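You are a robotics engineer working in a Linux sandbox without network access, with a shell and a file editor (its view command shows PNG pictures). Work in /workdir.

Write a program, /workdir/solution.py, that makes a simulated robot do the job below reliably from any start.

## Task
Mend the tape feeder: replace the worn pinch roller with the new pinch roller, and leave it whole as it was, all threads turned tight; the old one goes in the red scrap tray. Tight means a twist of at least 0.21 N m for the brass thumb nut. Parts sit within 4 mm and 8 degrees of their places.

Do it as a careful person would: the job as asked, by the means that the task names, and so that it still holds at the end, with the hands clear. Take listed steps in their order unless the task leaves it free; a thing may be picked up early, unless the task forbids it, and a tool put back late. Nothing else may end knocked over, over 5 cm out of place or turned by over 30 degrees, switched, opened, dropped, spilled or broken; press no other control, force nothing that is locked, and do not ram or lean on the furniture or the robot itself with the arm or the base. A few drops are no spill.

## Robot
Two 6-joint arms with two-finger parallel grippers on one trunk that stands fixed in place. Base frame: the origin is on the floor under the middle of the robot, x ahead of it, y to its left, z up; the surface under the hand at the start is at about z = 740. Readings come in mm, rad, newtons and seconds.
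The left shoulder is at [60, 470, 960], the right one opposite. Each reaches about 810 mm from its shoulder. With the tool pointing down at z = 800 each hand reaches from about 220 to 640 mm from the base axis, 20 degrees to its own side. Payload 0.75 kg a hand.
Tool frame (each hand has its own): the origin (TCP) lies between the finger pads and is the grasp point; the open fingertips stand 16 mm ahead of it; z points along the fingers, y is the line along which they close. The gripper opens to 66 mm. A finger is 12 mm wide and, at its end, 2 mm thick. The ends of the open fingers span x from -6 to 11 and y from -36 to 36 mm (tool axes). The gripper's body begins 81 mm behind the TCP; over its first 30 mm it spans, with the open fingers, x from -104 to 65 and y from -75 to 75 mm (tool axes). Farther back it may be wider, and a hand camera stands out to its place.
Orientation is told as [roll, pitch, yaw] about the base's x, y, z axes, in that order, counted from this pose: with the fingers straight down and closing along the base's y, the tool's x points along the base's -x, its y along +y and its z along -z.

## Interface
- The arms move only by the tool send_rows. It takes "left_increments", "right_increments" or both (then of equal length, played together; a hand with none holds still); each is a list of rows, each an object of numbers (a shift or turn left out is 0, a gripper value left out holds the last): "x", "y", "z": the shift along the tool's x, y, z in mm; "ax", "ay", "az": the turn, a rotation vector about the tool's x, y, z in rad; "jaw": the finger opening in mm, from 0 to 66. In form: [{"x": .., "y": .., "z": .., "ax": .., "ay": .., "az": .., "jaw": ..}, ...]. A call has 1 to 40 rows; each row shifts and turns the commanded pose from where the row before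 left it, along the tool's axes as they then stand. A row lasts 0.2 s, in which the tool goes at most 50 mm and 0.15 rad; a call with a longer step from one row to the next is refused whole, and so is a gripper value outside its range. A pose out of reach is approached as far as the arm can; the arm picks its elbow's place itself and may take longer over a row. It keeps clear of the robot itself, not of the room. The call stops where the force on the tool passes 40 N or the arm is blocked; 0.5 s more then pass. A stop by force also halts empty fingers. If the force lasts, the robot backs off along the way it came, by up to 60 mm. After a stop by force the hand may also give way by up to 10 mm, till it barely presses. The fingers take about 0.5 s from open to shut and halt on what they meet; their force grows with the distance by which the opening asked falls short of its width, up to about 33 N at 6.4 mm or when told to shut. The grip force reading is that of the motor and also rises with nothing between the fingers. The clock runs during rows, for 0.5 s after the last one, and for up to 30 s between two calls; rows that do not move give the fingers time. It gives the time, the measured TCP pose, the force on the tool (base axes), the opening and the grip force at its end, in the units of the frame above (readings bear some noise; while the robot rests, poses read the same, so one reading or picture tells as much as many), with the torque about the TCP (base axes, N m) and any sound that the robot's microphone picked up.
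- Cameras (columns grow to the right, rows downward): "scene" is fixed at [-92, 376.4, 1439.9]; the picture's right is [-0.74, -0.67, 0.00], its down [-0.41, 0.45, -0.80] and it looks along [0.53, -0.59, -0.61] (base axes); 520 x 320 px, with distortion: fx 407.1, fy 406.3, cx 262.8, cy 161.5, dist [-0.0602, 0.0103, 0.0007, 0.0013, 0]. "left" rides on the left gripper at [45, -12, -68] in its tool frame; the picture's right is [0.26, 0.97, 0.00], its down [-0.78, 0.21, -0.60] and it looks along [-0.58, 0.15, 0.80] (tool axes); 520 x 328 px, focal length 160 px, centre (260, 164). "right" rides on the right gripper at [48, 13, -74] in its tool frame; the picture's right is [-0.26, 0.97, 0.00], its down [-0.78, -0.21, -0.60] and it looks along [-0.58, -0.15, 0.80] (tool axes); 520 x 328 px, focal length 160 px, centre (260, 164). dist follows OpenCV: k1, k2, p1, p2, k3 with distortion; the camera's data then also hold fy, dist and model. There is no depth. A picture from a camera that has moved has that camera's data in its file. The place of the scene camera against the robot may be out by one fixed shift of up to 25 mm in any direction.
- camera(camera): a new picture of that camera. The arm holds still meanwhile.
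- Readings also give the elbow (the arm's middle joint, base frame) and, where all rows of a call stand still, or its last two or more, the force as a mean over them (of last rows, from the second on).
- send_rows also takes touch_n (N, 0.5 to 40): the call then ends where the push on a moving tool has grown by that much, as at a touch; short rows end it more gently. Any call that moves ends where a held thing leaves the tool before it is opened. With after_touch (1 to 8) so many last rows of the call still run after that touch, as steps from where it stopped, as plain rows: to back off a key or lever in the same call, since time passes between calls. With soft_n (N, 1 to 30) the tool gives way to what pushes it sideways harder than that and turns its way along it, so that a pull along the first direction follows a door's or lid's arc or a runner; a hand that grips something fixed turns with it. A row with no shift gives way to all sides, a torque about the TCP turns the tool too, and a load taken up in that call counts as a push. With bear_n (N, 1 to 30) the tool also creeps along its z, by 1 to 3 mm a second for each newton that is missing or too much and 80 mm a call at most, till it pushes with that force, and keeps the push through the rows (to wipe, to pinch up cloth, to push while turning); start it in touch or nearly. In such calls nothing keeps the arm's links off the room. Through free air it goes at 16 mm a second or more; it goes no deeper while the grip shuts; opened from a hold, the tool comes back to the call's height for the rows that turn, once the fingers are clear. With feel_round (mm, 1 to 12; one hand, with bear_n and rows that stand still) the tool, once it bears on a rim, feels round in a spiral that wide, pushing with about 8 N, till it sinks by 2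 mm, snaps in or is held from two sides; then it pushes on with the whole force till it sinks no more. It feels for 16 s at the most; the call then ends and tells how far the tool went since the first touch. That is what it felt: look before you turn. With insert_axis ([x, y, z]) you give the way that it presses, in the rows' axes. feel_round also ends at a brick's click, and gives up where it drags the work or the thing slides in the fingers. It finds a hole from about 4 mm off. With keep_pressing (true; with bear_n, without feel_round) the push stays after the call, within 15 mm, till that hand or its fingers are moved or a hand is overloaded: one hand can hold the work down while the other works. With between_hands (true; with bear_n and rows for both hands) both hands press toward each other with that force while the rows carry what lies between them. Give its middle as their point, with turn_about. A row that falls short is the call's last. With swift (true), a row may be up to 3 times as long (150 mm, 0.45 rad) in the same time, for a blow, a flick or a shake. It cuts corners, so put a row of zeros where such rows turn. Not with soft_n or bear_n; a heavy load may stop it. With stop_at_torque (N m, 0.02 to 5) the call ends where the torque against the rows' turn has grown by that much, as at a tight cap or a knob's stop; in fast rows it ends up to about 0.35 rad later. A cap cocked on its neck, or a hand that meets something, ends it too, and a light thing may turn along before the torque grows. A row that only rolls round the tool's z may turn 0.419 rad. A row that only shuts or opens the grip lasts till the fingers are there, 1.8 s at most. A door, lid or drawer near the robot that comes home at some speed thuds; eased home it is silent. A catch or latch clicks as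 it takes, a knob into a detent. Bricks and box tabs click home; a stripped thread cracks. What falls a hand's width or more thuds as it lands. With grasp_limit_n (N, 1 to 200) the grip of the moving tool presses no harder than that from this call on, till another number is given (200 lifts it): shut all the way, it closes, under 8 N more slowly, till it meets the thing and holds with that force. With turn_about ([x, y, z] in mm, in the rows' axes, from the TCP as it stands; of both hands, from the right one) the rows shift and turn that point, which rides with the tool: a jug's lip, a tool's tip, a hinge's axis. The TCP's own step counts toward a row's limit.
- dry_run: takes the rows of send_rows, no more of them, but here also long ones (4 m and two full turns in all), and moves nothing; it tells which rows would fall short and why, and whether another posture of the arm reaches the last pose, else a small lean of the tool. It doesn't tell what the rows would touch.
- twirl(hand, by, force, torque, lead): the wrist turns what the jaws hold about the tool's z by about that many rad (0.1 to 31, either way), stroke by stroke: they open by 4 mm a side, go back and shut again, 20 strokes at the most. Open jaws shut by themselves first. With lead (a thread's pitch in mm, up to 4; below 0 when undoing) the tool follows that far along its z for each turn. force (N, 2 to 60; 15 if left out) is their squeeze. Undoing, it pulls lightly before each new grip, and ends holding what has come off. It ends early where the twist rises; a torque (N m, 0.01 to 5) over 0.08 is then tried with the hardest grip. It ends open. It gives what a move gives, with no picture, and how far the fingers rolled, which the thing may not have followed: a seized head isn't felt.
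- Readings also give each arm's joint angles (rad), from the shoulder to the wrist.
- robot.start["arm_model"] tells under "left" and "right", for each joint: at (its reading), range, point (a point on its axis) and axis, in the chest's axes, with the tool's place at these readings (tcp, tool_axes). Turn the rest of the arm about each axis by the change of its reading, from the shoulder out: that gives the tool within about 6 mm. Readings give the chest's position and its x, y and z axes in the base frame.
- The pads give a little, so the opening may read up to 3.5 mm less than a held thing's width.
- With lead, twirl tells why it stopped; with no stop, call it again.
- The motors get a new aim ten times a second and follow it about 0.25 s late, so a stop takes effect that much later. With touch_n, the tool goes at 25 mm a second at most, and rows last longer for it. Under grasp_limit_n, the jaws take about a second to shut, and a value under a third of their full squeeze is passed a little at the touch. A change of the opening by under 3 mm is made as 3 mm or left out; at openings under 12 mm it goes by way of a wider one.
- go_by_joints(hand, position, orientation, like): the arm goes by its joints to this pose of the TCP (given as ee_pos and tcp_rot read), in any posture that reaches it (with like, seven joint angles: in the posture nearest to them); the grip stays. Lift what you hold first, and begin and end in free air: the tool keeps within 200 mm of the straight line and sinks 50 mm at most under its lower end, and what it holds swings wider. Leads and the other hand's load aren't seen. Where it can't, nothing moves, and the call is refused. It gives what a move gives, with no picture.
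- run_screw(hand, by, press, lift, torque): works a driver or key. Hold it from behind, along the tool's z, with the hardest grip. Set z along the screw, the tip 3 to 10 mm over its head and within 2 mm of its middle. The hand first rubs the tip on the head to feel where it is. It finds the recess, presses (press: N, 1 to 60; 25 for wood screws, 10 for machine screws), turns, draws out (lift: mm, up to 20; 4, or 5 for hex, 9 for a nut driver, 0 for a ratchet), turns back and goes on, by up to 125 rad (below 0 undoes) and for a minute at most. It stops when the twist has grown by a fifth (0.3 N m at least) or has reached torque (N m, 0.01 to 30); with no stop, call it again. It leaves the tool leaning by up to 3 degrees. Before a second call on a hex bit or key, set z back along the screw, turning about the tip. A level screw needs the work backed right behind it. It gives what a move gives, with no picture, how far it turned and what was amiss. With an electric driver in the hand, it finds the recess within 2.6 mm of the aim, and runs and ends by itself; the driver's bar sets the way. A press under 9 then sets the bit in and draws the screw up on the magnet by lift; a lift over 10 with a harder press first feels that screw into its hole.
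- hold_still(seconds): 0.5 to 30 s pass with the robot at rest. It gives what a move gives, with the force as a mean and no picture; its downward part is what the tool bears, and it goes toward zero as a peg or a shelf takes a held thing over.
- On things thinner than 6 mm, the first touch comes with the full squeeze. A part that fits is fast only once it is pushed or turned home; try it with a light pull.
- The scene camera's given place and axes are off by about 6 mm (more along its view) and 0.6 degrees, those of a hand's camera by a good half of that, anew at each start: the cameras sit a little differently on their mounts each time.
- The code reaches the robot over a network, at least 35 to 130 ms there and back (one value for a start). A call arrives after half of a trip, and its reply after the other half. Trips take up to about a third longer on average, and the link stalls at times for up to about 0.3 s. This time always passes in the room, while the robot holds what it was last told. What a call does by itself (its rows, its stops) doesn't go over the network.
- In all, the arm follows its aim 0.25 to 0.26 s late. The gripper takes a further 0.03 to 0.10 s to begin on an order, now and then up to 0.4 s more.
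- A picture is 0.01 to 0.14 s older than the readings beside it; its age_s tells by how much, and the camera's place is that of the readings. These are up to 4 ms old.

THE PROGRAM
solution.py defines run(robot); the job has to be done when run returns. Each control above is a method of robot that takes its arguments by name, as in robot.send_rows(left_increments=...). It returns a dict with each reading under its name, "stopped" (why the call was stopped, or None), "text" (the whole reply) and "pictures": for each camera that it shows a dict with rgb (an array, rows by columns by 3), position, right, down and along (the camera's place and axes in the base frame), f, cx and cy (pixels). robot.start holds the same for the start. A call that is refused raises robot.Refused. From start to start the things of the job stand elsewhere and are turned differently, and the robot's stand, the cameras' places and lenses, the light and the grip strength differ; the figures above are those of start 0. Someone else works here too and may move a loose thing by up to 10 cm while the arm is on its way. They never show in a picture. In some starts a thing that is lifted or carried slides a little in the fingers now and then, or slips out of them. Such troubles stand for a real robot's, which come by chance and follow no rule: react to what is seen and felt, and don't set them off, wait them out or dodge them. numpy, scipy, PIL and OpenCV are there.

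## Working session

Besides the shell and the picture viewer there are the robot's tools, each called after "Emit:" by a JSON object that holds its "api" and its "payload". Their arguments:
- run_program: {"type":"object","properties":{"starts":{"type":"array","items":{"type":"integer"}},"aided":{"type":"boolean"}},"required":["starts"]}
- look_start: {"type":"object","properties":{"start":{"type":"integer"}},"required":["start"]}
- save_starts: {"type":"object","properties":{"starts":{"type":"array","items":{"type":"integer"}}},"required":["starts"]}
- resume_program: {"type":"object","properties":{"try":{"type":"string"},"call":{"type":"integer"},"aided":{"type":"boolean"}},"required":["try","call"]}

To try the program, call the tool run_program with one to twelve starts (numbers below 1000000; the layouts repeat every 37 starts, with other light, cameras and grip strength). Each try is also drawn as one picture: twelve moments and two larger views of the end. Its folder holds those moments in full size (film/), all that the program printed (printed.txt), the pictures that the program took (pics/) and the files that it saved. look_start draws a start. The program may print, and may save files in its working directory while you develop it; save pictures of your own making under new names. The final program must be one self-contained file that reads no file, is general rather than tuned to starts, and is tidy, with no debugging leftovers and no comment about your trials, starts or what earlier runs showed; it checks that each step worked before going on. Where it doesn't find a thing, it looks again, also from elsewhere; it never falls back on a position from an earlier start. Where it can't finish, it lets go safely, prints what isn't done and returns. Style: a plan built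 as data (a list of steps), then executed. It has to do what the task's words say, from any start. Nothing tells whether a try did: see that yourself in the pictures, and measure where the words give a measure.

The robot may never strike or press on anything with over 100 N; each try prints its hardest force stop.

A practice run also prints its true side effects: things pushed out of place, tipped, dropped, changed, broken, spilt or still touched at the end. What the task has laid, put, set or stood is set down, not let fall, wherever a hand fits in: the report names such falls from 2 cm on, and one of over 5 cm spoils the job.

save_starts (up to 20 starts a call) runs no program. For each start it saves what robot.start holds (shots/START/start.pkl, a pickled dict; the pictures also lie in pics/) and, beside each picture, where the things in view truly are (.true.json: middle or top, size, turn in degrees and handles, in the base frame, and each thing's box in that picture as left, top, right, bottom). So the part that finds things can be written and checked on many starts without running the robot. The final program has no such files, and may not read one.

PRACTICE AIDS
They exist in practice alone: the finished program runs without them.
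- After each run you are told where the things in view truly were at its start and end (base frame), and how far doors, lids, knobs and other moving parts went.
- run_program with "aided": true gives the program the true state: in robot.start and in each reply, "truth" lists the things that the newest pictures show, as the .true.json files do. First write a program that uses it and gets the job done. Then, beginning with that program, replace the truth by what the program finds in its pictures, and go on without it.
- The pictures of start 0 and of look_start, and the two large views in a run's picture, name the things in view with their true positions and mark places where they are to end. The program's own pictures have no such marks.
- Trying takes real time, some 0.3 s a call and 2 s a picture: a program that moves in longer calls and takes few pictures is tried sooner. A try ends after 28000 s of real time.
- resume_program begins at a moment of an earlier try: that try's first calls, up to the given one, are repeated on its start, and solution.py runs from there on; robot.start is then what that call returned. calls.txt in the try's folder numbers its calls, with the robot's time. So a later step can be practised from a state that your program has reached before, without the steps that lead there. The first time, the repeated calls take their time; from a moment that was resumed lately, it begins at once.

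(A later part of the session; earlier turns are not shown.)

```bash
cd /workdir/src && cat c_vision.py d_robot.py
```

```text
# ------------------------------------------------------------------ vision

def sample(image, pixels):
    x, y = pixels[..., 0].astype(np.float32), pixels[..., 1].astype(np.float32)
    return cv2.remap(image, x, y, cv2.INTER_LINEAR, borderMode=cv2.BORDER_REPLICATE)


class View:
    """One picture with its camera's data."""

    def __init__(self, data):
        self.data, self.rgb = data, np.ascontiguousarray(data["rgb"])
        U, _, V = np.linalg.svd(np.c_[data["right"], data["down"], data["along"]])
        self.given = frame(data["position"], U @ V)
        r, g, b = np.moveaxis(np.sqrt(self.rgb.astype(np.float32) / 255) * 100, 2, 0)
        layers = (((r + g + b) / 3, 0.6), (1.5 * (r - g), 0.9), (1.5 * (b - (r + g) / 2), 0.9))
        self.tones = np.dstack([cv2.GaussianBlur(layer, (0, 0), blur) for layer, blur in layers])
        self.blocked = np.zeros(self.rgb.shape[:2], np.float32)
        self.hand = None

    def project(self, points):
        d, depth = self.data, np.maximum(points[..., 2], 1e-3)
        x, y = points[..., 0] / depth, points[..., 1] / depth
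        if "dist" in d:
            k1, k2, p1, p2, k3 = d["dist"]
            r = np.minimum(x * x + y * y, 1.5)
            g = 1 + k1 * r + k2 * r ** 2 + k3 * r ** 3
            x, y = x * g + 2 * p1 * x * y + p2 * (r + 2 * x * x), y * g + p1 * (r + 2 * y * y) + 2 * p2 * x * y
        return np.stack([d["cx"] - 0.5 + d["f"] * x, d["cy"] - 0.5 + d.get("fy", d["f"]) * y], -1)

    def silhouette(self, solids, T, margin=0):
        """The pixels that these solids cover, when T carries them into the camera's axes."""
        mask = np.zeros(self.blocked.shape, np.uint8)
        for solid in solids:
            points = carry(T, solid.corners)
            if points[:, 2].max() > 10:
                pixels = self.project(np.c_[points[:, :2], np.maximum(points[:, 2], 3)])
                cv2.fillConvexPoly(mask, cv2.convexHull(np.round(pixels * 4).astype(np.int32)), 1, shift=2)
        return cv2.dilate(mask, np.ones((2 * margin + 1,) * 2))

    def without(self, solids, T):
        """The same picture with these solids blocked out."""
        view = copy.copy(self)
        view.blocked = np.maximum(self.blocked, self.silhouette(solids, T, 2))
        return view

    def free(self, points, margin=3):
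        """Which points (camera axes) fall in the picture, clear of the fingers."""
        pixels, (height, width) = self.project(points), self.blocked.shape
        ok = (points[:, 2] > 15) & np.all((pixels > margin) & (pixels < (width - 1 - margin, height - 1 - margin)), 1)
        if ok.any():
            ok[ok] = sample(self.blocked, pixels[ok][None])[0] < 0.01
        return ok

    def edge_lines(self, model, T, i):
        """Pixel, direction, normal and foreshortening of the model's edge points i."""
        pixels = self.project(carry(T, model.points[i]))
        along = self.project(carry(T, model.points[i] + 0.5 * model.tangents[i])) - pixels
        length = norm(along) + 1e-9
        along /= length[:, None]
        return pixels, along, np.c_[-along[:, 1], along[:, 0]], length


def peak_between(values, k):
    """Height of each row's peak k and its offset in samples."""
    a, b, c = [values[np.arange(len(k)), k + d] for d in (-1, 0, 1)]
    return b, 0.5 * np.clip((a - c) / np.minimum(a - 2 * b + c, -1e-6), -1, 1)


def match_edges(view, model, T, reach):
    """Pairs the model's visible edge points with the nearest clear edges of the picture."""
    i = model.visible(inv(T)[:3, 3])
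    i = i[view.free(carry(T, model.points[i]))]
    if not len(i):
        return i, np.zeros((0, 2)), np.zeros((0, 2)), np.zeros(0)
    pixels, along, across, length = view.edge_lines(model, T, i)
    steps = np.arange(-reach - 1, reach + 1.01, 0.5)
    grid = pixels[:, None] + steps[None, :, None] * across[:, None]
    profile = sum(sample(view.tones, grid + k * along[:, None]) for k in (-1, 0, 1)) / 3
    rise, steps = norm(profile[:, 2:] - profile[:, :-2]), steps[1:-1]
    peaks = (rise[:, 1:-1] >= rise[:, :-2]) & (rise[:, 1:-1] > rise[:, 2:])
    score = peaks * np.minimum(rise[:, 1:-1], 8) * np.exp(-0.5 * (steps[1:-1] / (0.6 * reach)) ** 2)
    k = score.argmax(1) + 1
    height, offset = peak_between(rise, k)
    weight = np.clip((height - 1.2) / 4, 0, 1) * (score.max(1) > 0) * np.minimum(1, 3 * length)
    return i, pixels + (steps[k] + 0.5 * offset)[:, None] * across, across, weight


def fit_model(view, model, guess, spread, reaches, match=match_edges, start=None):
    """Fits a model's pose in the camera's frame; spread is the covariance of the guess.

    Gives the pose, the share of edges that agree and the information that the picture holds.
    """
    T, prior = guess if start is None else start, np.linalg.inv(spread)
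    for reach in reaches:
        i, pixels, across, weight = match(view, model, T, reach)

        def misses(v):
            return np.sum((view.project(carry(T @ from_vector(v), model.points[i])) - pixels) * across, 1)

        J = slopes(misses, np.zeros(6), 1e-4)
        for _ in range(3):
            r = misses(np.zeros(6))
            w = weight / (1 + (4 * r / reach) ** 2) ** 2 / (0.5 * reach) ** 2
            information = J.T @ (J * w[:, None])
            pull = J.T @ (w * r) + prior @ to_vector(inv(guess) @ T)
            T = T @ from_vector(-np.linalg.solve(information + prior, pull))
    return T, np.sum(weight * (abs(r) < 0.7)) / max(20, len(weight)), information


def finger_outline(view, model, T):
    """Edge points on the outline of the fingers' ends, with their pixels and outward normals."""
    i = model.visible(inv(T)[:3, 3], outline_only=True)
    i = i[model.points[i, 2] > -23]
    pixels, _, across, _ = view.edge_lines(model, T, i)
    middles = view.project(carry(T, [s.corners.mean(0) for s in model.solids]))[model.owner[i]]
    return i, pixels, across * np.sign(np.sum((pixels - middles) * across, 1))[:, None]


def unlike_fingers(view):
    """Low on the dark, colourless fingers and high on what lies behind them."""
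    return np.minimum(view.tones[..., 0], 70) + norm(view.tones[..., 1:])


def search_fingers(view, model, T):
    """The shift of the tool's pose that puts the fingers' outline on the strongest steps."""
    i, _, across = finger_outline(view, model, T)
    image = cv2.GaussianBlur(unlike_fingers(view), (0, 0), 0.8)
    shifts = np.mgrid[-10:10.1:1, -10:10.1:1, -18:18.1:1.5].reshape(3, -1).T
    pixels = view.project(carry(T, model.points[i][None, ::2] + shifts[:, None]))
    steps = sample(image, pixels + 1.5 * across[::2]) - sample(image, pixels - 1.5 * across[::2])
    return T @ shift(*shifts[np.clip(steps, -10, 30).mean(1).argmax()])


def match_fingers(view, model, T, reach):
    i, pixels, across = finger_outline(view, model, T)
    steps = np.arange(-reach - 1, reach + 1.01, 0.5)
    profile = sample(view.tones[..., 0], pixels[:, None] + steps[None, :, None] * across[:, None])
    rise = profile[:, 2:] - profile[:, :-2]
    k = rise[:, 1:-1].argmax(1) + 1
    height, offset = peak_between(rise, k)
    return i, pixels + (steps[k + 1] + 0.5 * offset)[:, None] * across, across, np.clip((height - 5) / 5, 0, 1)


# ------------------------------------------------------------------- robot

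REACH = 597.0
CLEAR = TABLE + 160


class Trouble(Exception):
    """A step did not do what it should."""


class Calibration:
    """Joint offsets, sag and camera mounts of both arms, and the feeder's place, as one Kalman filter."""

    BLOCK = {"left": 0, "right": 15}
    ARM_SPREAD = [0.02, 0.025, 0.02, 0.04, 0.03, 0.04, 0.007, 0.007, 0.007, 3, 3, 5, 0.004, 0.004, 0.004]
    FEEDER = slice(30, 33)

    def __init__(self, mounts):
        self.mounts, self.x = mounts, np.zeros(33)
        self.P = np.diag(np.r_[self.ARM_SPREAD, self.ARM_SPREAD, 1, 1, 1] ** 2.0)
        for hand in HANDS:
            q = np.array([0.8, 0.5, 1.4, 0, 1.2, 0])
            self.update(lambda x: self.tool(hand, q, x)[:3, 3] - forward(hand, q)[:3, 3], np.eye(3) / 7 ** 2)

    def arm(self, hand, x=None):
        return (self.x if x is None else x)[self.BLOCK[hand]:self.BLOCK[hand] + 15]

    def offsets(self, hand, q, x=None):
        y = self.arm(hand, x)
        return y[:6] + np.array([0, y[6], y[7], 0, y[8], 0]) * gravity_levers(q)

    def tool(self, hand, q, x=None):
        return forward(hand, q + self.offsets(hand, q, x))

    def mount(self, hand, x=None):
        y, given = self.arm(hand, x), self.mounts[hand]
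        return frame(given[:3, 3] + y[9:12], turn(y[12:]) @ given[:3, :3])

    def camera(self, hand, q, x=None):
        return self.tool(hand, q, x) @ self.mount(hand, x)

    def feeder(self, x=None):
        px, py, yaw = (self.x if x is None else x)[self.FEEDER]
        return frame((px, py, TABLE), rz(yaw))

    def put_feeder(self, place, yaw, spread):
        self.x[self.FEEDER] = *place[:2], yaw
        self.P[self.FEEDER], self.P[:, self.FEEDER] = 0, 0
        self.loosen_feeder(*spread)

    def loosen_feeder(self, mm, rad):
        self.P[self.FEEDER, self.FEEDER] += np.diag([mm, mm, rad]) ** 2

    def predict(self, pose_of):
        """A pose that depends on the state, with its covariance."""
        T = pose_of(self.x)
        J = slopes(lambda x: to_vector(inv(T) @ pose_of(x)), self.x, 1e-5)
        return T, J @ self.P @ J.T

    def update(self, misses, information):
        x, prior = self.x, np.linalg.inv(self.P)
        for _ in range(2):
            J = slopes(misses, x, 1e-5)
            P = np.linalg.inv(prior + J.T @ information @ J)
            x = x - P @ (J.T @ information @ misses(x) + prior @ (x - self.x))
        self.x, self.P = x, (P + P.T) / 2

    def observe(self, pose_of, seen, information, floor):
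        noise = np.linalg.inv(information + 1e-6 * np.eye(6)) + np.diag(floor) ** 2
        self.update(lambda x: to_vector(inv(seen) @ pose_of(x)), np.linalg.inv(noise))


class Hand:
    """Moves one arm to true poses, making up for the play that friction leaves in its joints."""

    PLAY = np.array([[-3, -11.5, -7, -3, -5, -5], [3, 8, 5, 3, 5, 5]]) / 1000
    PLAY_BY_LOAD = np.array([[0, -31, -11, 0, 0, 0], [0, -10, -6, 0, 0, 0]]) / 1000
    LEVER = np.array([500, 500, 350, 200, 200, 70])
    SPARE = np.array([0.1, 0.035, 0.1, 0.1, 0.06, 0.15])

    def __init__(self, cell, name):
        self.cell, self.name, self.held = cell, name, None
        self.aim, self.adrift, self.extra_play = self.joints(), True, np.zeros((2, 6))
        ranges = np.delete(cell.robot.start["arm_model"][name]["range"], 2, 0)
        self.low, self.high = ranges[:, 0] + self.SPARE, ranges[:, 1] - self.SPARE

    def reading(self, key):
        return self.cell.state[f"{self.name}_{key}"]

    def read_pose(self):
        return frame(self.reading("ee_pos"), Rotation.from_euler("xyz", self.reading("tcp_rot")).as_matrix() @ DOWN)

    def joints(self):
        return inverse(self.name, self.read_pose(), self.reading("joint angles")[6])

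    def pose(self):
        return self.cell.calibration.tool(self.name, self.joints())

    def play(self, q):
        """How far the aim has to lie below and above each joint's angle before the joint turns."""
        return self.PLAY + self.PLAY_BY_LOAD * gravity_levers(q) + self.extra_play

    def joints_for(self, T):
        q = inverse(self.name, T)
        return q - self.cell.calibration.offsets(self.name, q)

    def reaches(self, T, spare=0):
        if norm(wrist_of(self.name, T)) > REACH - spare:
            return False
        q = self.joints_for(T)
        return bool(np.all((q > self.low + 0.005 * spare) & (q < self.high - 0.005 * spare)))

    def within_reach(self, T):
        """The pose T, leaning about the tool's point as far as it takes to reach it."""
        facing = rz(bearing(T[:3, 3] - SHOULDER[self.name]))
        for lean in np.arange(0, 0.9, 0.02):
            leaning = frame(T[:3, 3], facing @ ry(-lean) @ facing.T @ T[:3, :3])
            if self.reaches(leaning, -2):
                return leaning
        raise Trouble(f"the {self.name} arm does not reach that far")

    def tool_at(self, place, yaw=0.0, lean=0.0):
        """A downward tool pose whose yaw and outward lean are counted from the arm's own direction."""
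        return frame(place, rz(bearing(place - SHOULDER[self.name])) @ ry(-lean) @ rz(yaw) @ DOWN)

    def miss(self, T):
        now = self.pose()
        return np.r_[now[:3, 3] - T[:3, 3], Rotation.from_matrix(now[:3, :3] @ T[:3, :3].T).as_rotvec()]

    def rows_to(self, aim, step=35, angle=0.14):
        """Rows that take the arm's aim to these joint angles; the wrist keeps its course about the shoulder."""
        def spread(q):
            w = wrist_of(self.name, forward(self.name, q))
            return np.array([q[0], norm(w[:2]), w[2], q[3], q[1] + q[2] + q[4], q[5]])

        def pose(c):
            wrist = SHOULDER[self.name] + rz(SIDE[self.name] * c[0]) @ (c[1], 0, c[2])
            q = inverse(self.name, frame(wrist + (0, 0, WRIST)))
            return forward(self.name, [*q[:3], c[3], c[4] - q[1] - q[2], c[5]])

        a, b, n = spread(self.aim), spread(aim), 1
        while True:
            poses = [pose(a + (b - a) * k / n) for k in range(n + 1)]
            moves = np.array([to_vector(inv(A) @ B) for A, B in zip(poses, poses[1:])])
            excess = max(norm(moves[:, :3]).max() / step, norm(moves[:, 3:]).max() / angle)
            if excess <= 1:
                self.aim = aim
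                return [dict(zip(("x", "y", "z", "ax", "ay", "az"), map(float, v))) for v in moves]
            n = max(n + 1, int(n * excess))

    def anchor(self):
        """Tells the robot the aim outright, so that the rows count from a known pose again."""
        T = forward(self.name, self.aim)
        self.cell.call("go_by_joints", hand=self.name, position=T[:3, 3].tolist(), like=np.insert(self.aim, 2, 0).tolist(),
                       orientation=Rotation.from_matrix(T[:3, :3] @ DOWN).as_euler("xyz").tolist())
        self.adrift = False

    def send(self, rows, **options):
        """Plays the rows. Tells whether they ended at the twist that the options ask for."""
        for k in range(0, len(rows), 40):
            reply = self.cell.call("send_rows", **{f"{self.name}_increments": rows[k:k + 40]}, **options)
            if "as far as the arm can" in reply["text"]:
                self.aim = self.joints()
                self.anchor()
                raise Trouble(f"the {self.name} arm could not get there")
            if reply["stopped"]:
                self.aim, self.adrift = self.joints(), True
                if "torque grew" not in reply["stopped"]:
                    raise Trouble(reply["stopped"].split(": ")[-1].split(";")[0])
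                return True
        return False

    def move(self, *poses, step=35, angle=0.14, jaw=None, **options):
        """Leads the tool through these poses, taking up each joint's play before it has to turn."""
        rows, last = [], self.joints()
        for T in poses:
            goal = self.joints_for(T)
            way = np.sign(goal - last) * (abs(goal - last) * self.LEVER > 0.2)
            play = np.choose(way > 0, self.play(goal))
            slack = way * np.maximum(way * (last + np.choose(way > 0, self.play(last)) - self.aim) - 0.002, 0)
            if max(abs(slack) * self.LEVER) > 1:
                rows += self.rows_to(self.aim + slack)
            rows += self.rows_to(np.where(way == 0, self.aim, goal + play), step, angle)
            last = np.where(way == 0, last, goal)
        if jaw is not None:
            rows[0]["jaw"] = float(jaw)
        return self.send(rows, **options)

    def travel(self, T, jaw=None):
        """Goes up, across above everything on the table, and down to the pose T."""
        now, poses = self.pose(), []
        if now[2, 3] < CLEAR - 10:
            poses += [self.within_reach(raised(now, dz)) for dz in np.linspace(0, CLEAR - now[2, 3], 3)[1:]]
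        if self.adrift:
            self.move(*poses)
            self.anchor()
            poses = []
        poses += [self.within_reach(raised(T, dz)) for dz in np.unique(np.linspace(0, max(0, CLEAR - T[2, 3]), 3))[::-1]]
        self.move(*poses, jaw=jaw)

    def nudge(self, T, step=15):
        """A short move through free air, from which the play is learnt."""
        goal, before = self.joints_for(T), self.joints()
        self.move(T, step=step, angle=0.07)
        left = goal - self.joints()
        for j in np.flatnonzero((abs(goal - before) * self.LEVER > 0.2) & (abs(goal - before) < 0.08)):
            self.extra_play[int(goal[j] > before[j]), j] += np.clip(left[j], -0.005, 0.005) * 0.6
        self.extra_play = np.clip(self.extra_play, -0.01, 0.01)

    def settle(self, T, flat=0.8, height=1.2, tilt=0.015, tries=8):
        for _ in range(tries):
            miss = self.miss(T)
            if norm(miss[:2]) < flat and abs(miss[2]) < height and norm(miss[3:]) < tilt:
                return
            self.nudge(T)
        if norm(self.miss(T)[:3]) > 5:
            raise Trouble(f"the {self.name} hand is held up")

    def lower(self, T, step=2.0):
        """Goes straight down to T in short steps, or till something bears the tool."""
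        free = np.clip(self.reading("wrist_force")[2], 3, 10)
        gap = self.miss(T)[2]
        for dz in np.linspace(gap, 0, int(abs(gap) / step) + 2)[1:]:
            self.move(raised(T, dz), step=3)
            if self.miss(raised(T, dz))[2] / 6 + (self.reading("wrist_force")[2] - free) / 8 > 1:
                return

    def lift(self, height, step=4.0):
        """Goes straight up in short steps. Tells whether nothing held the tool back."""
        start = self.pose()
        for dz in np.linspace(0, height, int(height / step) + 2)[1:]:
            self.move(raised(start, dz), step=4)
            if -self.miss(raised(start, dz))[2] / 14 - (self.reading("wrist_force")[2] + 7) / 16 > 1:
                return False
        return True

    def slacken(self):
        """Rows that put the aim in the middle of the joints' play, so that friction holds the arm still."""
        return self.rows_to(self.joints() + self.play(self.joints()).mean(0))

    def roll(self, angle, step=0.41, jaw=None, **options):
        rows = [] if jaw is None else [*self.slacken(), {"jaw": float(jaw)}]
        count = int(np.ceil(abs(angle) / step))
        self.aim = self.aim + np.r_[np.zeros(5), angle * SIDE[self.name]]
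        return self.send(rows + [{"az": float(angle / count)} for _ in range(count)], **options)

    def jaw(self, opening):
        self.send([*self.slacken(), {"jaw": float(opening)}])

    def look(self):
        view = View(self.cell.call("camera", camera=self.name)["pictures"][self.name])
        read = view.given @ inv(self.cell.calibration.mounts[self.name])
        view.hand, view.joints = self.name, inverse(self.name, read, self.reading("joint angles")[6])
        view.opening = self.reading("opening")
        fingers = finger_solids(view.opening) + knuckle_solids(view.opening)
        return view.without(fingers, inv(self.cell.calibration.mount(self.name)))
```

```bash
cd /workdir/src && cat e_cell.py g_ways.py
```

```text
# ------------------------------------------------------------------ things

class Part:
    """A part that the hands move, with what is known of its whereabouts.

    seat: its pose on the feeder; foot: the height of its middle when it lies on the table;
    entry: how far above its seat it meets the feeder; hold: where its middle lies in the tool's
    frame when it is gripped; turns: turns that leave its shape the same.
    """

    def __init__(self, name, solids, seat, foot, width, entry, hold, turns):
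        self.name, self.solids, self.model = name, solids, Model(solids, 1.5)
        self.seat, self.foot, self.width, self.entry, self.hold = seat, foot, width, entry, hold
        self.turns = [frame(axes=axes) for axes in turns]
        self.opening = width + 18
        self.fitted = seat
        self.pose = self.grip = None

    def grasp(self, pitch):
        """The tool's pose in the part's frame, leaning about the line along which the fingers close."""
        along, depth = self.hold
        return frame((along, 0, 0), ry(pitch) @ DOWN) @ shift(-6 * min(abs(pitch), 0.4), 0, -depth - 4 * abs(pitch))


def make_nut(side):
    return Part("thumb nut", nut_solids(), shift(side * POST_X, 0, 103), 6.0, 27.0, 11.0, (0, 13.3),
                [rz(k * np.pi / 8) for k in range(16)])


def make_bridge():
    return Part("pressure bridge", bridge_solids(), shift(z=92), 17.0, 27.5, 21.0, (-20, 8.0), [rz(0), rz(np.pi)])


def make_roller(name, paint):
    return Part(name, roller_solids(paint), shift(z=66), 17.9, 35.5, 23.0, (3, 8.0),
                [rz(end) @ rx(spin) for end in (0, np.pi) for spin in np.arange(-4, 5) * 0.12])


class Cell:
    """The robot, and what is known of the things on the table."""

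    def __init__(self, robot):
        self.robot, self.state = robot, robot.start
        self.hands = {name: Hand(self, name) for name in HANDS}
        self.calibration = Calibration({name: inv(hand.read_pose()) @ View(robot.start["pictures"][name]).given
                                        for name, hand in self.hands.items()})
        self.parts = {"first nut": make_nut(-1), "second nut": make_nut(1), "bridge": make_bridge(),
                      "worn roller": make_roller("worn pinch roller", "brown"),
                      "new roller": make_roller("new pinch roller", "orange")}
        self.parts["new roller"].fitted = None
        self.frame, self.tray_model, self.tray = frame_solids(), Model(tray_solids()), None
        self.calibrated = set()
        self.random = np.random.default_rng(0)

    def call(self, control, **arguments):
        reply = getattr(self.robot, control)(**arguments)
        if "left_ee_pos" in reply:
            self.state = reply
        return reply

    def pose_of(self, part):
        return part.pose if part.fitted is None else self.calibration.feeder() @ part.fitted

    def feeder_solids(self, but=None):
        return self.frame + [solid.moved(part.fitted) for part in self.parts.values()
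                             if part.fitted is not None and part is not but for solid in part.solids]

    def obstacles(self, but=None):
        """Groups of solids with their poses."""
        groups = [(self.feeder_solids(but), self.calibration.feeder()), (ROBOT_FRONT, np.eye(4))]
        groups += [(p.solids, p.pose) for p in self.parts.values() if p.pose is not None and p is not but]
        return groups + ([] if self.tray is None else [(self.tray_model.solids, self.tray)])

    def camera_of(self, view):
        return self.calibration.camera(view.hand, view.joints) if view.hand else view.given

    def past_load(self, view):
        """The picture with the part that its hand holds blocked out."""
        part = self.hands[view.hand].held
        return view.without(part.solids, inv(self.calibration.mount(view.hand)) @ part.grip) if part else view

    def best_fit(self, view, model, guess, spread, tries, enough, reaches):
        best = None
        for k in range(tries):
            start = guess @ from_vector(self.random.multivariate_normal(np.zeros(6), spread) * (k > 0))
            found = fit_model(view, model, guess, 4 * spread, reaches, start=start)
            best = found if best is None or found[1] > best[1] else best
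            if best[1] > enough:
                break
        return best

    def learn_mount(self, view):
        def tool_seen(x):
            return inv(self.calibration.mount(view.hand, x))

        model = Model(finger_solids(view.opening), 1.0)
        guess = search_fingers(view, model, inv(self.calibration.mounts[view.hand]))
        spread = np.diag([3, 3, 3, 0.004, 0.004, 0.004]) ** 2
        T, share, information = fit_model(view, model, guess, spread, (3, 2, 2, 2), match_fingers)
        if share > 0.6:
            self.calibration.observe(tool_seen, T, information, [0.2, 0.2, 0.4, 0.002, 0.002, 0.002])
        return share > 0.6

    def learn_feeder(self, view, tries=12, needed=0.45):
        def feeder_seen(x):
            return inv(self.calibration.camera(view.hand, view.joints, x)) @ self.calibration.feeder(x)

        guess, spread = self.calibration.predict(feeder_seen)
        spread += np.diag([0.7, 0.7, 0.7, 0.005, 0.005, 0.005]) ** 2
        reaches = (10, 8, 6, 4, 3, 2, 2) if spread[:3, :3].trace() > 16 else (5, 4, 3, 2, 2)
        model = Model(self.feeder_solids())
        T, share, information = self.best_fit(self.past_load(view), model, guess, spread, tries, 0.62, reaches)
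        if share > needed:
            self.calibration.observe(feeder_seen, T, information, [0.2, 0.2, 0.3, 0.003, 0.003, 0.002])
        return share > needed

    def learn_part(self, view, part, guess, spread, tries=8):
        """The part's pose in the base frame as the picture shows it, or None."""
        camera = self.camera_of(view)
        T, share, _ = self.best_fit(view, part.model, inv(camera) @ guess, np.diag(spread) ** 2.0, tries, 0.7,
                                    (8, 6, 4, 3, 2, 2))
        return camera @ T if share > 0.35 else None

    def learn_grip(self, view):
        hand = self.hands[view.hand]
        tool = self.calibration.tool(view.hand, view.joints)
        seen = self.learn_part(view, hand.held, tool @ hand.held.grip, [1.5, 1.5, 1.5, 0.02, 0.04, 0.02])
        if seen is not None:
            hand.held.grip = inv(tool) @ seen
        return seen is not None


# ---------------------------------------------------------------- planning

PITCHES = np.arange(-5, 6) * 0.12
REGRIP_COST = 1.2


def clearance(points, groups):
    """The least distance from these points to any solid of these groups."""
    return min(solid.distance(local).min() for solids, T in groups
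               for local in [carry(inv(T), points)] for solid in solids)


def easiest(hand, part, poses, obstacles, rise, spare):
    """The cost and pose of the best of these tool poses: upright, within reach and with room around it."""
    fingers, body = gripper_points(part.opening)
    leans = [3 * np.arccos(min(1, -T[2, 2])) ** 2 for T in poses]
    best = np.inf, None
    for k in np.argsort(leans):
        T = poses[k]
        if leans[k] >= best[0]:
            break
        if hand.reaches(T, spare) and hand.reaches(raised(T, rise), spare):
            cost, tips = leans[k] + 0.02 * inverse(hand.name, T)[5] ** 2, carry(T, fingers)
            if cost < best[0] and tips[:, 2].min() > TABLE - 3:
                room = min(clearance(tips, obstacles) + 4, clearance(carry(T, body), obstacles) / 2) - spare / 2
                cost += np.inf if room <= 0 else 4 / min(room, 12) - 1 / 3
                best = (cost, T) if cost < best[0] else best
    return best


def rise_from(part, pose):
    """How far the part has to go straight up to be free of the feeder."""
    return part.entry + 5 if pose[2, 3] > TABLE + 55 else 5


def grips_at(cell, part, pose, keys=None):
    """For each hand and pitch, the cost and tool pose of the best grip on the part in this pose."""
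    obstacles = cell.obstacles(but=part)
    keys = keys or [(name, pitch) for name in HANDS for pitch in PITCHES]
    found = {(name, pitch): easiest(cell.hands[name], part, [pose @ S @ part.grasp(pitch) for S in part.turns],
                                    obstacles, rise_from(part, pose), 2) for name, pitch in keys}
    return {key: grip for key, grip in found.items() if grip[1] is not None}


def best_leg(start, end):
    return min(((start[key][0] + end[key][0], key) for key in start if key in end), default=(np.inf, None))


def plan_way(cell, part, goals):
    """The hand and grip that take the part to one of the goals, or else to a place on the way there.

    Goals are pairs of a cost and a pose. Gives the hand, its pose, and the goals of this leg.
    """
    start = grips_at(cell, part, cell.pose_of(part))
    if not start:
        raise Trouble(f"no hand can get at the {part.name}")
    best, ends = (np.inf, None, None), {}
    for extra, pose in goals:
        if extra + min(cost for cost, _ in start.values()) >= best[0]:
            break
        end = {key: (cost + extra, T) for key, (cost, T) in grips_at(cell, part, pose).items()}
        ends = {key: min(ends.get(key, (np.inf,)), end.get(key, (np.inf,)), key=lambda e: e[0]) for key in {*ends, *end}}
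        best = min(best, (*best_leg(start, end), goals), key=lambda way: way[0])
    if best[0] > REGRIP_COST and ends:
        hands = [min(grips, key=lambda key: grips[key][0])[0] for grips in (start, ends)]
        for extra, pose in table_goals(cell, part, hands)[:60]:
            if REGRIP_COST + extra < best[0]:
                between = grips_at(cell, part, pose)
                cost, key = best_leg(start, between)
                cost += REGRIP_COST + extra + best_leg(between, ends)[0]
                best = min(best, (cost, key, [(0, pose)]), key=lambda way: way[0])
    if best[1] is None:
        raise Trouble(f"there is no way to move the {part.name}")
    return cell.hands[best[1][0]], start[best[1]][1], best[2]


def plan_put(cell, hand, goals):
    """The pose in which the hand had best set down what it holds."""
    part, best = hand.held, (np.inf, None)
    obstacles = cell.obstacles(but=part)
    for extra, pose in goals:
        if extra >= best[0]:
            break
        cost, T = easiest(hand, part, [pose @ S @ inv(part.grip) for S in part.turns], obstacles, rise_from(part, pose), -2)
        best = min(best, (cost + extra, T), key=lambda way: way[0])
    if best[1] is None:
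        raise Trouble(f"the {part.name} cannot be put in its place as it is held")
    return best[1] @ part.grip


def table_goals(cell, part, hands, keep_middle_free=False):
    """Bare places on the table for the part, the handiest for these hands first."""
    places = np.mgrid[250:600:15, -600:600:15].reshape(2, -1).T.astype(float)
    spans = {name: norm(places - SHOULDER[name][:2]) for name in HANDS}
    costs = 0.002 * norm(places - cell.calibration.feeder()[:2, 3])
    costs += sum(3 * (np.maximum(spans[name] - 570, 0) / 190) ** 2 for name in hands)
    costs += keep_middle_free * 0.5 * (np.maximum(*spans.values()) < 720)
    reach = np.abs(np.vstack([solid.corners for solid in part.solids])[:, 0]).max() - part.width / 2
    goals = []
    for heading in np.arange(6 if reach > 1 else 1) * np.pi / 6:
        spine = np.linspace(-reach, reach, 7)[:, None] * (np.cos(heading), np.sin(heading))
        room = cell.ground.room(places[:, None] + spine, but=part).min(1) - part.width / 2
        for k in np.flatnonzero(room > 22):
            cost = costs[k] + 25 / min(room[k], 70) - 25 / 70
            goals.append((cost, frame((*places[k], TABLE + part.foot), rz(heading))))
    goals.sort(key=lambda goal: goal[0])
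    return [(cost - goals[0][0], pose) for cost, pose in goals[:400]]


def tray_goals(cell, part):
    return [(abs(y) / 100 + abs(yaw), cell.tray @ frame((0, y, 4 + part.foot), rz(yaw)))
            for y, yaw in ((0, 0), (-10, 0), (10, 0), (0, -0.25), (0, 0.25))]
```

```bash
cd /workdir/src && cat h_steps.py z_dev.py x4.py mk; cat ../dev/lg.py
```

```text
# ---------------------------------------------------------------- handling

def levelled(T):
    return frame(T[:3, 3], rz(bearing(T[:3, 0])))


def watch_feeder(cell, view):
    cell.calibration.loosen_feeder(1.0, 0.01)
    return cell.learn_feeder(view)


def check_part(cell, hand, part, spread):
    """Looks at the part again from where the hand is."""
    view = hand.look()
    if part.fitted is not None:
        if not watch_feeder(cell, view):
            raise Trouble("the feeder is not where it was")
        return
    seen = cell.learn_part(view, part, part.pose, [spread, spread, 1.5, 0.01, 0.01, spread / 50])
    if seen is None:
        raise Trouble(f"the {part.name} is not where it was")
    part.pose = levelled(seen)


def check_hold(hand):
    if abs(hand.reading("opening") - hand.held.width) > 4:
        raise Trouble(f"the {hand.held.name} is not in the fingers")


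def take_hold(cell, hand, part):
    """Shuts the fingers, and notes that they have the part."""
    grip = inv(hand.pose()) @ cell.pose_of(part)
    hand.jaw(0)
    if abs(hand.reading("opening") - part.width) > 4:
        raise Trouble(f"the fingers missed the {part.name}")
    grip[1, 3] = 0
    return max((grip @ S for S in part.turns), key=lambda G: G[1, 1])


def lift_out(cell, hand, part, grip):
    pose = cell.pose_of(part)
    if not hand.lift(rise_from(part, pose) + 2):
        raise Trouble(f"the {part.name} does not come free")
    hand.held, part.grip, part.pose, part.fitted = part, grip, None, None
    check_hold(hand)
    cell.learn_grip(hand.look())


def pick(cell, hand, part, T):
    grasp = inv(cell.pose_of(part)) @ T
    hand.travel(hand.within_reach(raised(T, 60)), jaw=part.opening)
    check_part(cell, hand, part, 5)
    hand.move(hand.within_reach(raised(cell.pose_of(part) @ grasp, 28)))
    check_part(cell, hand, part, 2)
    T = cell.pose_of(part) @ grasp
    hand.settle(raised(T, 5), flat=1.5, height=2)
    hand.settle(T, flat=1.2)
    lift_out(cell, hand, part, take_hold(cell, hand, part))


def let_go(cell, hand):
    part = hand.held
    hand.jaw(part.opening)
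    hand.held = part.grip = None
    hand.move(*[hand.within_reach(raised(hand.pose(), dz)) for dz in (15, 35)], step=10)


def set_down(cell, hand, goals):
    part = hand.held
    goal = plan_put(cell, hand, goals)
    hand.travel(hand.within_reach(raised(goal, 45) @ inv(part.grip)))
    check_hold(hand)
    cell.learn_grip(hand.look())
    T = goal @ inv(part.grip)
    hand.move(hand.within_reach(raised(T, 20)), raised(T, 6), step=12)
    hand.lower(raised(T, -8))
    part.pose = levelled(hand.pose() @ part.grip)
    let_go(cell, hand)
    check_part(cell, hand, part, 3)


def insert(cell, hand, depth):
    """Lowers the held part onto the feeder, till it lies so far above its seat."""
    part = hand.held
    seat = inv(cell.calibration.feeder()) @ plan_put(cell, hand, [(0, cell.calibration.feeder() @ part.seat)])

    def above(height, dx=0.0, dy=0.0):
        return cell.calibration.feeder() @ shift(dx, dy, height) @ seat @ inv(part.grip)

    def look_again():
        check_hold(hand)
        view = hand.look()
        cell.learn_grip(view)
        if not watch_feeder(cell, view):
            raise Trouble("the feeder is not where it was")

    hand.travel(hand.within_reach(above(part.entry + 35)))
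    look_again()
    for dx, dy in ((0, 0), (0, 0), (1, 0), (-1, 0), (0, 1), (0, -1)):
        hand.settle(hand.within_reach(above(part.entry + 7)), flat=1.0, height=2)
        look_again()
        hand.settle(above(part.entry + 2.5, dx, dy), flat=0.35, height=1.2, tilt=0.008)
        hand.lower(above(depth - 3, dx, dy))
        if hand.miss(above(depth))[2] < 2:
            part.fitted = raised(part.seat, depth)
            return let_go(cell, hand)
        hand.move(raised(hand.pose(), 4), step=4)
    raise Trouble(f"the {part.name} does not go into its place")


class Strokes:
    """Turns a nut by rolling the wrist or, where the tool has to lean far, by swinging it about the stud."""

    def __init__(self, cell, nut):
        self.cell, self.nut = cell, nut
        self.hand = min(cell.hands.values(), key=lambda hand: norm(cell.pose_of(nut)[:3, 3] - SHOULDER[hand.name]))
        self.offset, top = 0.0, nut.seat[2, 3] + nut.entry + 3 - nut.fitted[2, 3]
        for self.lean in (0, 0.03, 0.06):
            if self.hand.reaches(raised(self.pose(0), top)):
                self.offset = -SIDE[self.hand.name] * self.hand.joints_for(self.pose(0))[5]
                self.sweep = 2.87
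                return
        for self.lean in (0.36, 0.48, 0.6):
            for self.sweep in (1.0, 0.9, 0.8, 0.7, 0.6):
                if all(self.hand.reaches(raised(self.pose(a), dz)) for a in (-self.sweep, self.sweep) for dz in (0, top)):
                    return
        raise Trouble("a thumb nut is out of reach")

    def pose(self, roll):
        """The tool's pose on the nut; a growing roll tightens."""
        middle = self.cell.pose_of(self.nut)[:3, 3]
        if self.lean < 0.1:
            return self.hand.tool_at(middle, -roll - self.offset, self.lean) @ shift(z=-self.nut.hold[1])
        return frame(middle, rz(bearing(middle - SHOULDER[self.hand.name]) - roll)) @ self.nut.grasp(-self.lean)

    def turn(self, start, end, jaw, **options):
        if self.lean < 0.1:
            return self.hand.roll(end - start, jaw=jaw, **options)
        self.hand.jaw(jaw)
        return self.hand.move(*map(self.pose, np.linspace(start, end, int(abs(end - start) / 0.13) + 2)[1:]), **options)

    def approach(self, roll):
        hand = self.hand
        hand.travel(hand.within_reach(raised(self.pose(0), 50)), jaw=self.nut.opening)
        check_part(self.cell, hand, self.nut, 2)
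        hand.move(hand.within_reach(raised(self.pose(roll), 20)), angle=0.14)
        watch_feeder(self.cell, hand.look())


THREAD_TURNS = 6.0


def unscrew(cell, nut):
    strokes = Strokes(cell, nut)
    hand, sweep = strokes.hand, strokes.sweep
    strokes.approach(sweep)
    turns = 0
    while True:
        hand.settle(strokes.pose(sweep), height=1.5)
        strokes.turn(sweep, -sweep, jaw=0)
        if abs(hand.reading("opening") - nut.width) > 4:
            raise Trouble("the fingers missed a thumb nut")
        turns += sweep / np.pi
        nut.fitted = raised(nut.seat, min(turns, THREAD_TURNS))
        if turns > THREAD_TURNS + 0.3:
            break
        strokes.turn(-sweep, sweep, jaw=40)
    grip = inv(hand.pose()) @ cell.pose_of(nut)
    lift_out(cell, hand, nut, grip)
    return hand


def bring(cell, part, goals, finish):
    """Takes the part to one of the goals, with a change of grip or hand on the table where that is needed."""
    for _ in range(3):
        hand, T, leg = plan_way(cell, part, goals)
        make_way(cell, hand)
        pick(cell, hand, part, T)
        if leg is goals:
            return finish(hand)
        set_down(cell, hand, leg)
    raise Trouble(f"the {part.name} cannot be brought to its place")


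def rest_pose(hand):
    return hand.tool_at(np.array([300, -420 * SIDE[hand.name], TABLE + 320]))


def make_way(cell, working=None):
    for hand in cell.hands.values():
        if hand is not working and norm(hand.miss(rest_pose(hand))[:3]) > 40:
            hand.travel(rest_pose(hand))


def calibrate(cell, hand):
    """Looks at the feeder in several postures, to learn where the hand and its camera truly are."""
    make_way(cell, hand)
    way = (cell.calibration.feeder()[:3, 3] - SHOULDER[hand.name])[:2]
    for back, height, lean, yaw in ((90, 220, -0.1, 0), (20, 175, 0, 0), (20, 175, 0, 1.4), (20, 175, 0, -1.4), (60, 160, 0.4, 0)):
        place = SHOULDER[hand.name][:2] + way * min(1 - back / norm(way), 560 / norm(way))
        hand.move(hand.within_reach(hand.tool_at(np.r_[place, TABLE + height], yaw, lean)))
        view = hand.look()
        cell.learn_mount(view)
        cell.learn_feeder(view)
    cell.calibrated.add(hand.name)


# ---- dev
import pickle, time, functools
RESUME=None; LOG=[]; OUT=open('out.txt','w'); VERB=True
_print=print
def print(*a): _print(*a,file=OUT,flush=True)
np.set_printoptions(suppress=True,linewidth=250,precision=2)
def snapshot(c):
    return dict(x=c.calibration.x.copy(),P=c.calibration.P.copy(),aim={n:h.aim.copy() for n,h in c.hands.items()},play={n:h.extra_play.copy() for n,h in c.hands.items()},
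        held={n:[k for k,p in c.parts.items() if p is h.held] for n,h in c.hands.items()},parts={k:(p.fitted,p.pose,None if p.grip is None else p.grip.copy()) for k,p in c.parts.items()},tray=c.tray,calibrated=set(c.calibrated))
def restore(c,s):
    c.calibration.x,c.calibration.P=s['x'].copy(),s['P'].copy(); c.tray=s['tray']; c.calibrated=set(s['calibrated'])
    for k,p in c.parts.items(): p.fitted,p.pose,p.grip=s['parts'][k]
    for n,h in c.hands.items(): h.aim=s['aim'][n].copy(); h.adrift=False; h.extra_play=s['play'][n].copy(); h.held=c.parts[s['held'][n][0]] if s['held'][n] else None
MARKS={}
class Proxy:
    def __init__(s,robot):
        s.robot=robot; s.start=robot.start; s.Refused=robot.Refused; s.npic=0; s.cell=None
        if RESUME:
            old,marks=pickle.load(open('/workdir/runs/%s/log.pkl'%RESUME[0],'rb')); n,s.snap=marks[RESUME[1]]
            LOG.extend(old[:n+1]); s.start=old[0][2]; s.npic=sum(e[0]=='camera' for e in LOG); MARKS.update({k:v for k,v in marks.items() if v[0]<=n})
        else: LOG.append(('start',{},s.start,None))
    def __getattr__(s,name):
        def f(**k):
            snap=snapshot(s.cell) if s.cell else None
            r=getattr(s.robot,name)(**k); LOG.append((name,k,r,snap))
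            if name=='camera': print('  [pic %d call %d %s]'%(s.npic,len(LOG)-1,k['camera'])); s.npic+=1
            else:
                t=[l for l in r['text'].split('\n') if l and not l.startswith(('t:','left_','right_','chest','left joints','right joints')) and 'stops so far' not in l]
                if r.get('stopped') or name!='send_rows' or t: print('  [call %d %s]'%(len(LOG)-1,name),r.get('stopped'),t)
            return r
        return f
def mark(cell,name): MARKS[name]=(len(LOG)-1,snapshot(cell)); print('==== MARK',name,'call',len(LOG)-1,'t',cell.state['t'])
def show(tag,h,T=None):
    m=h.miss(T) if T is not None else np.zeros(6); F=inv(h.cell.calibration.feeder())@h.pose()
    print(tag,h.name[0],'t',h.cell.state['t'],'inF',F[:3,3].round(1),'miss',m[:3].round(1),np.degrees(m[3:]).round(1),'lag',((h.aim-h.joints())*1000).round().astype(int),'q6 %.2f'%h.joints()[5],'F',h.reading('wrist_force'),h.reading('ft_torque'),'jaw',h.reading('opening'),h.reading('grasp_force'))
def truth(name):
    for e in LOG[::-1]:
        t=[t for t in e[2].get('truth') or [] if t['name']==name and 'centre' in t]
        if t: return t
    return []
def tpose(t,z=None): return frame([*t['centre'][:2],t['centre'][2] if z is None else z],rz(np.radians(t['yaw'])))
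def parts(keys=('nut','bridge','pinch')):
    tr=LOG[-1][2].get('truth')
    if not tr: return
    f=truth('tape feeder frame')[0]; F=tpose(f,TABLE)
    print('     truth',f['centre'],f['yaw'],[(t['name'][:9],(carry(inv(F),t['centre'])).round(1).tolist(),t['yaw'],t['tilt']) for t in tr if 'centre' in t and any(k in t['name'] for k in keys)])
def wrapm(cls,name,after):
    f=getattr(cls,name)
    def g(self,*a,**k):
        r=f(self,*a,**k); after(self,r,*a,**k); return r
    setattr(cls,name,g)
def _bf(self,r,view,model,guess,spread,*a,**k):
    v=to_vector(inv(guess)@r[0]); print('     fit',len(model.solids),'share %.2f'%r[1],v[:3].round(1),np.degrees(v[3:]).round(1))
wrapm(Cell,'best_fit',_bf)
wrapm(Cell,'learn_mount',lambda s,r,v: print('     mount',r,s.calibration.mount(v.hand)[:3,3].round(1)))
wrapm(Cell,'learn_grip',lambda s,r,v: print('     grip',r,s.hands[v.hand].held.grip[:3,3].round(1),'z axis',s.hands[v.hand].held.grip[:3,2].round(3)))
wrapm(Hand,'look',lambda s,r: parts())
wrapm(Hand,'settle',lambda s,r,T,**k: show('  settle',s,T))
wrapm(Hand,'lower',lambda s,r,T,*a,**k: show('  lower',s,T))
wrapm(Hand,'lift',lambda s,r,*a,**k: show('  lift %s'%r,s))
wrapm(Hand,'travel',lambda s,r,T,**k: show('  travel',s,T))
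wrapm(Hand,'roll',lambda s,r,a,*b,**k: show('  roll %.2f %s'%(a,r),s))
wrapm(Hand,'move',lambda s,r,*T,**k: k.get('step')==3 and show('      step',s,T[-1]))
class TruthGround:
    def __init__(s,cell): s.cell=cell
    def room(s,xy,but=None):
        P=np.concatenate([xy,np.zeros(xy.shape[:-1]+(1,))],-1); d=xy[...,0]-215
        for name,extra in (('tape feeder frame',10),('red scrap tray',5),('roller rest',0),('leaflet',60)):
            for t in truth(name)[:1]:
                q=abs(carry(inv(tpose(t,0)),P))[...,:2]-np.array(t['size'][:2])/2; d=np.minimum(d,norm(np.maximum(q,0))-extra)
        for p in s.cell.parts.values():
            if p.pose is not None and p is not but:
                q=abs(carry(inv(p.pose),P))[...,:2]-abs(np.vstack([x.corners for x in p.solids])).max(0)[:2]; d=np.minimum(d,norm(np.maximum(q,0))-10)
        return d
def run(robot):
    p=Proxy(robot); cell=Cell(p); p.cell=cell
    if RESUME:
        restore(cell,p.snap); cell.state=[e[2] for e in LOG if 'left_ee_pos' in e[2]][-1]; print('resumed',cell.state['t'],robot.start.get('t'))
    try: experiment(cell)
    except Exception:
        import traceback; print(traceback.format_exc()); _print(traceback.format_exc()[-120:])
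    finally: pickle.dump((LOG,MARKS),open('log.pkl','wb'))
def steps(cell,plan):
    names=[n for n,_ in plan]
    for n,f in plan[names.index(RESUME[1]) if RESUME else 0:]: mark(cell,n); f()
def experiment(cell):
    cal=cell.calibration; P=cell.parts; cell.ground=TruthGround(cell)
    def begin():
        f=truth('tape feeder frame')[0]; cal.put_feeder(f['centre'],np.radians(f['yaw']),(2,.02))
        cell.tray=tpose(truth('red scrap tray')[0],TABLE); P['new roller'].pose=tpose(truth('new pinch roller')[0])
        make_way(cell)
        for h in cell.hands.values(): calibrate(cell,h)
    def nut_off(k):
        make_way(cell,Strokes(cell,P[k]).hand); h=unscrew(cell,P[k]); set_down(cell,h,table_goals(cell,P[k],[h.name],True))
    def bridge_off():
        n=min(HANDS,key=lambda n:norm(cal.feeder()[:3,3]-SHOULDER[n])); g=table_goals(cell,P['bridge'],[n],True); bring(cell,P['bridge'],g,lambda h:set_down(cell,h,g))
    def scrap():
        g=tray_goals(cell,P['worn roller']); bring(cell,P['worn roller'],g,lambda h:set_down(cell,h,g))
    def fit(k,depth=0):
        bring(cell,P[k],[(0,cal.feeder()@P[k].seat)],lambda h:insert(cell,h,depth))
        h=min(cell.hands.values(),key=lambda h:h.pose()[2,3]); v=h.look(); watch_feeder(cell,v); s=cell.learn_part(v,P[k],cell.pose_of(P[k]),[1,1,2,.02,.02,.02]); print('seen',None if s is None else (inv(cal.feeder())@s)[:3,3])
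    def screw(k,test):
        nut=P[k]; S=Strokes(cell,nut); h=S.hand; S.approach(-S.sweep); turns=0
        for i in range(9):
            h.settle(raised(S.pose(-S.sweep),-.5),height=1.2); v=h.look(); s=cell.learn_part(v,nut,cell.pose_of(nut),[1,1,2,.02,.02,.02]); print('seen',None if s is None else (inv(cal.feeder())@s)[:3,3])
            q=h.joints()[5]; hit=h.roll(2*S.sweep,step=.41 if turns<4.6 else .15,jaw=0,stop_at_torque=.12); turns+=abs(h.joints()[5]-q)/2/np.pi; print('turns',turns)
            nut.fitted=raised(nut.seat,max(0,6-turns))
            if hit: break
            S.turn(S.sweep,-S.sweep,jaw=40)
        h.jaw(40); h.roll(-h.joints()[5]*SIDE[h.name]); h.settle(S.pose(0)); h.look(); h.jaw(0)
        for i in range(30):
            h.roll(.03)
            if abs(h.reading('ft_torque')[2])>test: break
        h.look(); h.jaw(44); h.move(raised(h.pose(),40)); h.look()
    steps(cell,[('begin',begin),('nut1 off',lambda:nut_off('first nut')),('nut2 off',lambda:nut_off('second nut')),('bridge off',bridge_off),('scrap',scrap),
        ('roller in',lambda:fit('new roller')),('bridge on',lambda:fit('bridge')),('nut1 on',lambda:fit('first nut',6)),('nut1 screw',lambda:screw('first nut',.33)),
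        ('nut2 on',lambda:fit('second nut',6)),('nut2 screw',lambda:screw('second nut',.8)),('end',lambda:make_way(cell))])
#!/bin/bash
cd /workdir/src; cat [a-h]_*.py z_dev.py $1 > ../solution.py; python3 -c "import ast;ast.parse(open('/workdir/solution.py').read())"
import sys,glob,pickle,numpy as np,cv2
np.set_printoptions(suppress=True,linewidth=220,precision=2)
exec(''.join(open(f).read() for f in sorted(glob.glob('/workdir/src/[a-h]_*.py'))))
sys.path.insert(0,'/workdir/dev'); from mont import montage
def load(run):
    L=pickle.load(open(glob.glob(f'/workdir/runs/{run}/log.pkl' if '_' in run else f'/workdir/runs/{run}_*/log.pkl')[0],'rb'))
    return L[0] if isinstance(L,tuple) else L
class Stub:
    def __init__(s,L): s.start=L[0][2]
def cell_at(L,idx):
    """cell as it was after call idx"""
    c=Cell(Stub(L)); c.state=[e[2] for e in L[:idx+1] if 'left_ee_pos' in e[2]][-1]
    s=L[min(idx+1,len(L)-1)][3]
    if s and 'parts' in s:
        c.calibration.x,c.calibration.P=s['x'].copy(),s['P'].copy(); c.tray=s['tray']
        for k,p in c.parts.items(): p.fitted,p.pose,p.grip=s['parts'][k]
        for n,h in c.hands.items(): h.aim=s['aim'][n].copy(); h.extra_play=s['play'][n].copy(); h.held=c.parts[s['held'][n][0]] if s['held'][n] else None
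    return c
def shot(L,k):
    """cell and view at picture k"""
    idx=[i for i,e in enumerate(L) if e[0]=='camera'][k]; cell=cell_at(L,idx)
    cell.robot.camera=lambda camera:L[idx][2]; n=L[idx][1]['camera']
    v=cell.hands[n].look() if n!='scene' else View(L[idx][2]['pictures'][n]); v.truth=L[idx][2].get('truth'); v.call=idx
    return cell,v
def trace(run,a,b,hand):
    L=load(run)
    for i in range(a,min(b,len(L))):
        if L[i][0]=='camera': print(i,'camera'); continue
        c=cell_at(L,i); h=c.hands[hand]; h.aim=L[i][3]["aim"][hand]; F=inv(c.calibration.feeder())@h.pose(); A=inv(c.calibration.feeder())@c.calibration.tool(hand,h.aim)
        rows=L[i][1].get(hand+'_increments',[])
        print(i,L[i][0][:4],len(rows),'t',c.state['t'],'inF',F[:3,3].round(1),'aim',A[:3,3].round(1),'q',h.joints().round(3),'lag',((h.aim-h.joints())*1000).round().astype(int),'F',h.reading('wrist_force'),h.reading('opening'),L[i][2]['stopped'] or '')
def canvas(v,k=3,gamma=.7): return cv2.resize((255*(v.rgb/255.)**gamma).astype(np.uint8),None,fx=k,fy=k,interpolation=cv2.INTER_CUBIC)
def over(im,v,model,T,col=(255,0,255),outline=False):
    k=im.shape[1]/v.rgb.shape[1]; i=model.visible(inv(T)[:3,3],outline)
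    for u in v.project(carry(T,model.points[i])):
        if abs(u).max()<2000: cv2.circle(im,tuple(np.round(((u+.5)*k-.5)*8).astype(int)),7,col,-1,cv2.LINE_AA,3)
    return im
def crop(im,x0,x1,y0,y1):
    k=im.shape[1]/520; return im[int(y0*k):int(y1*k),int(x0*k):int(x1*k)]
```

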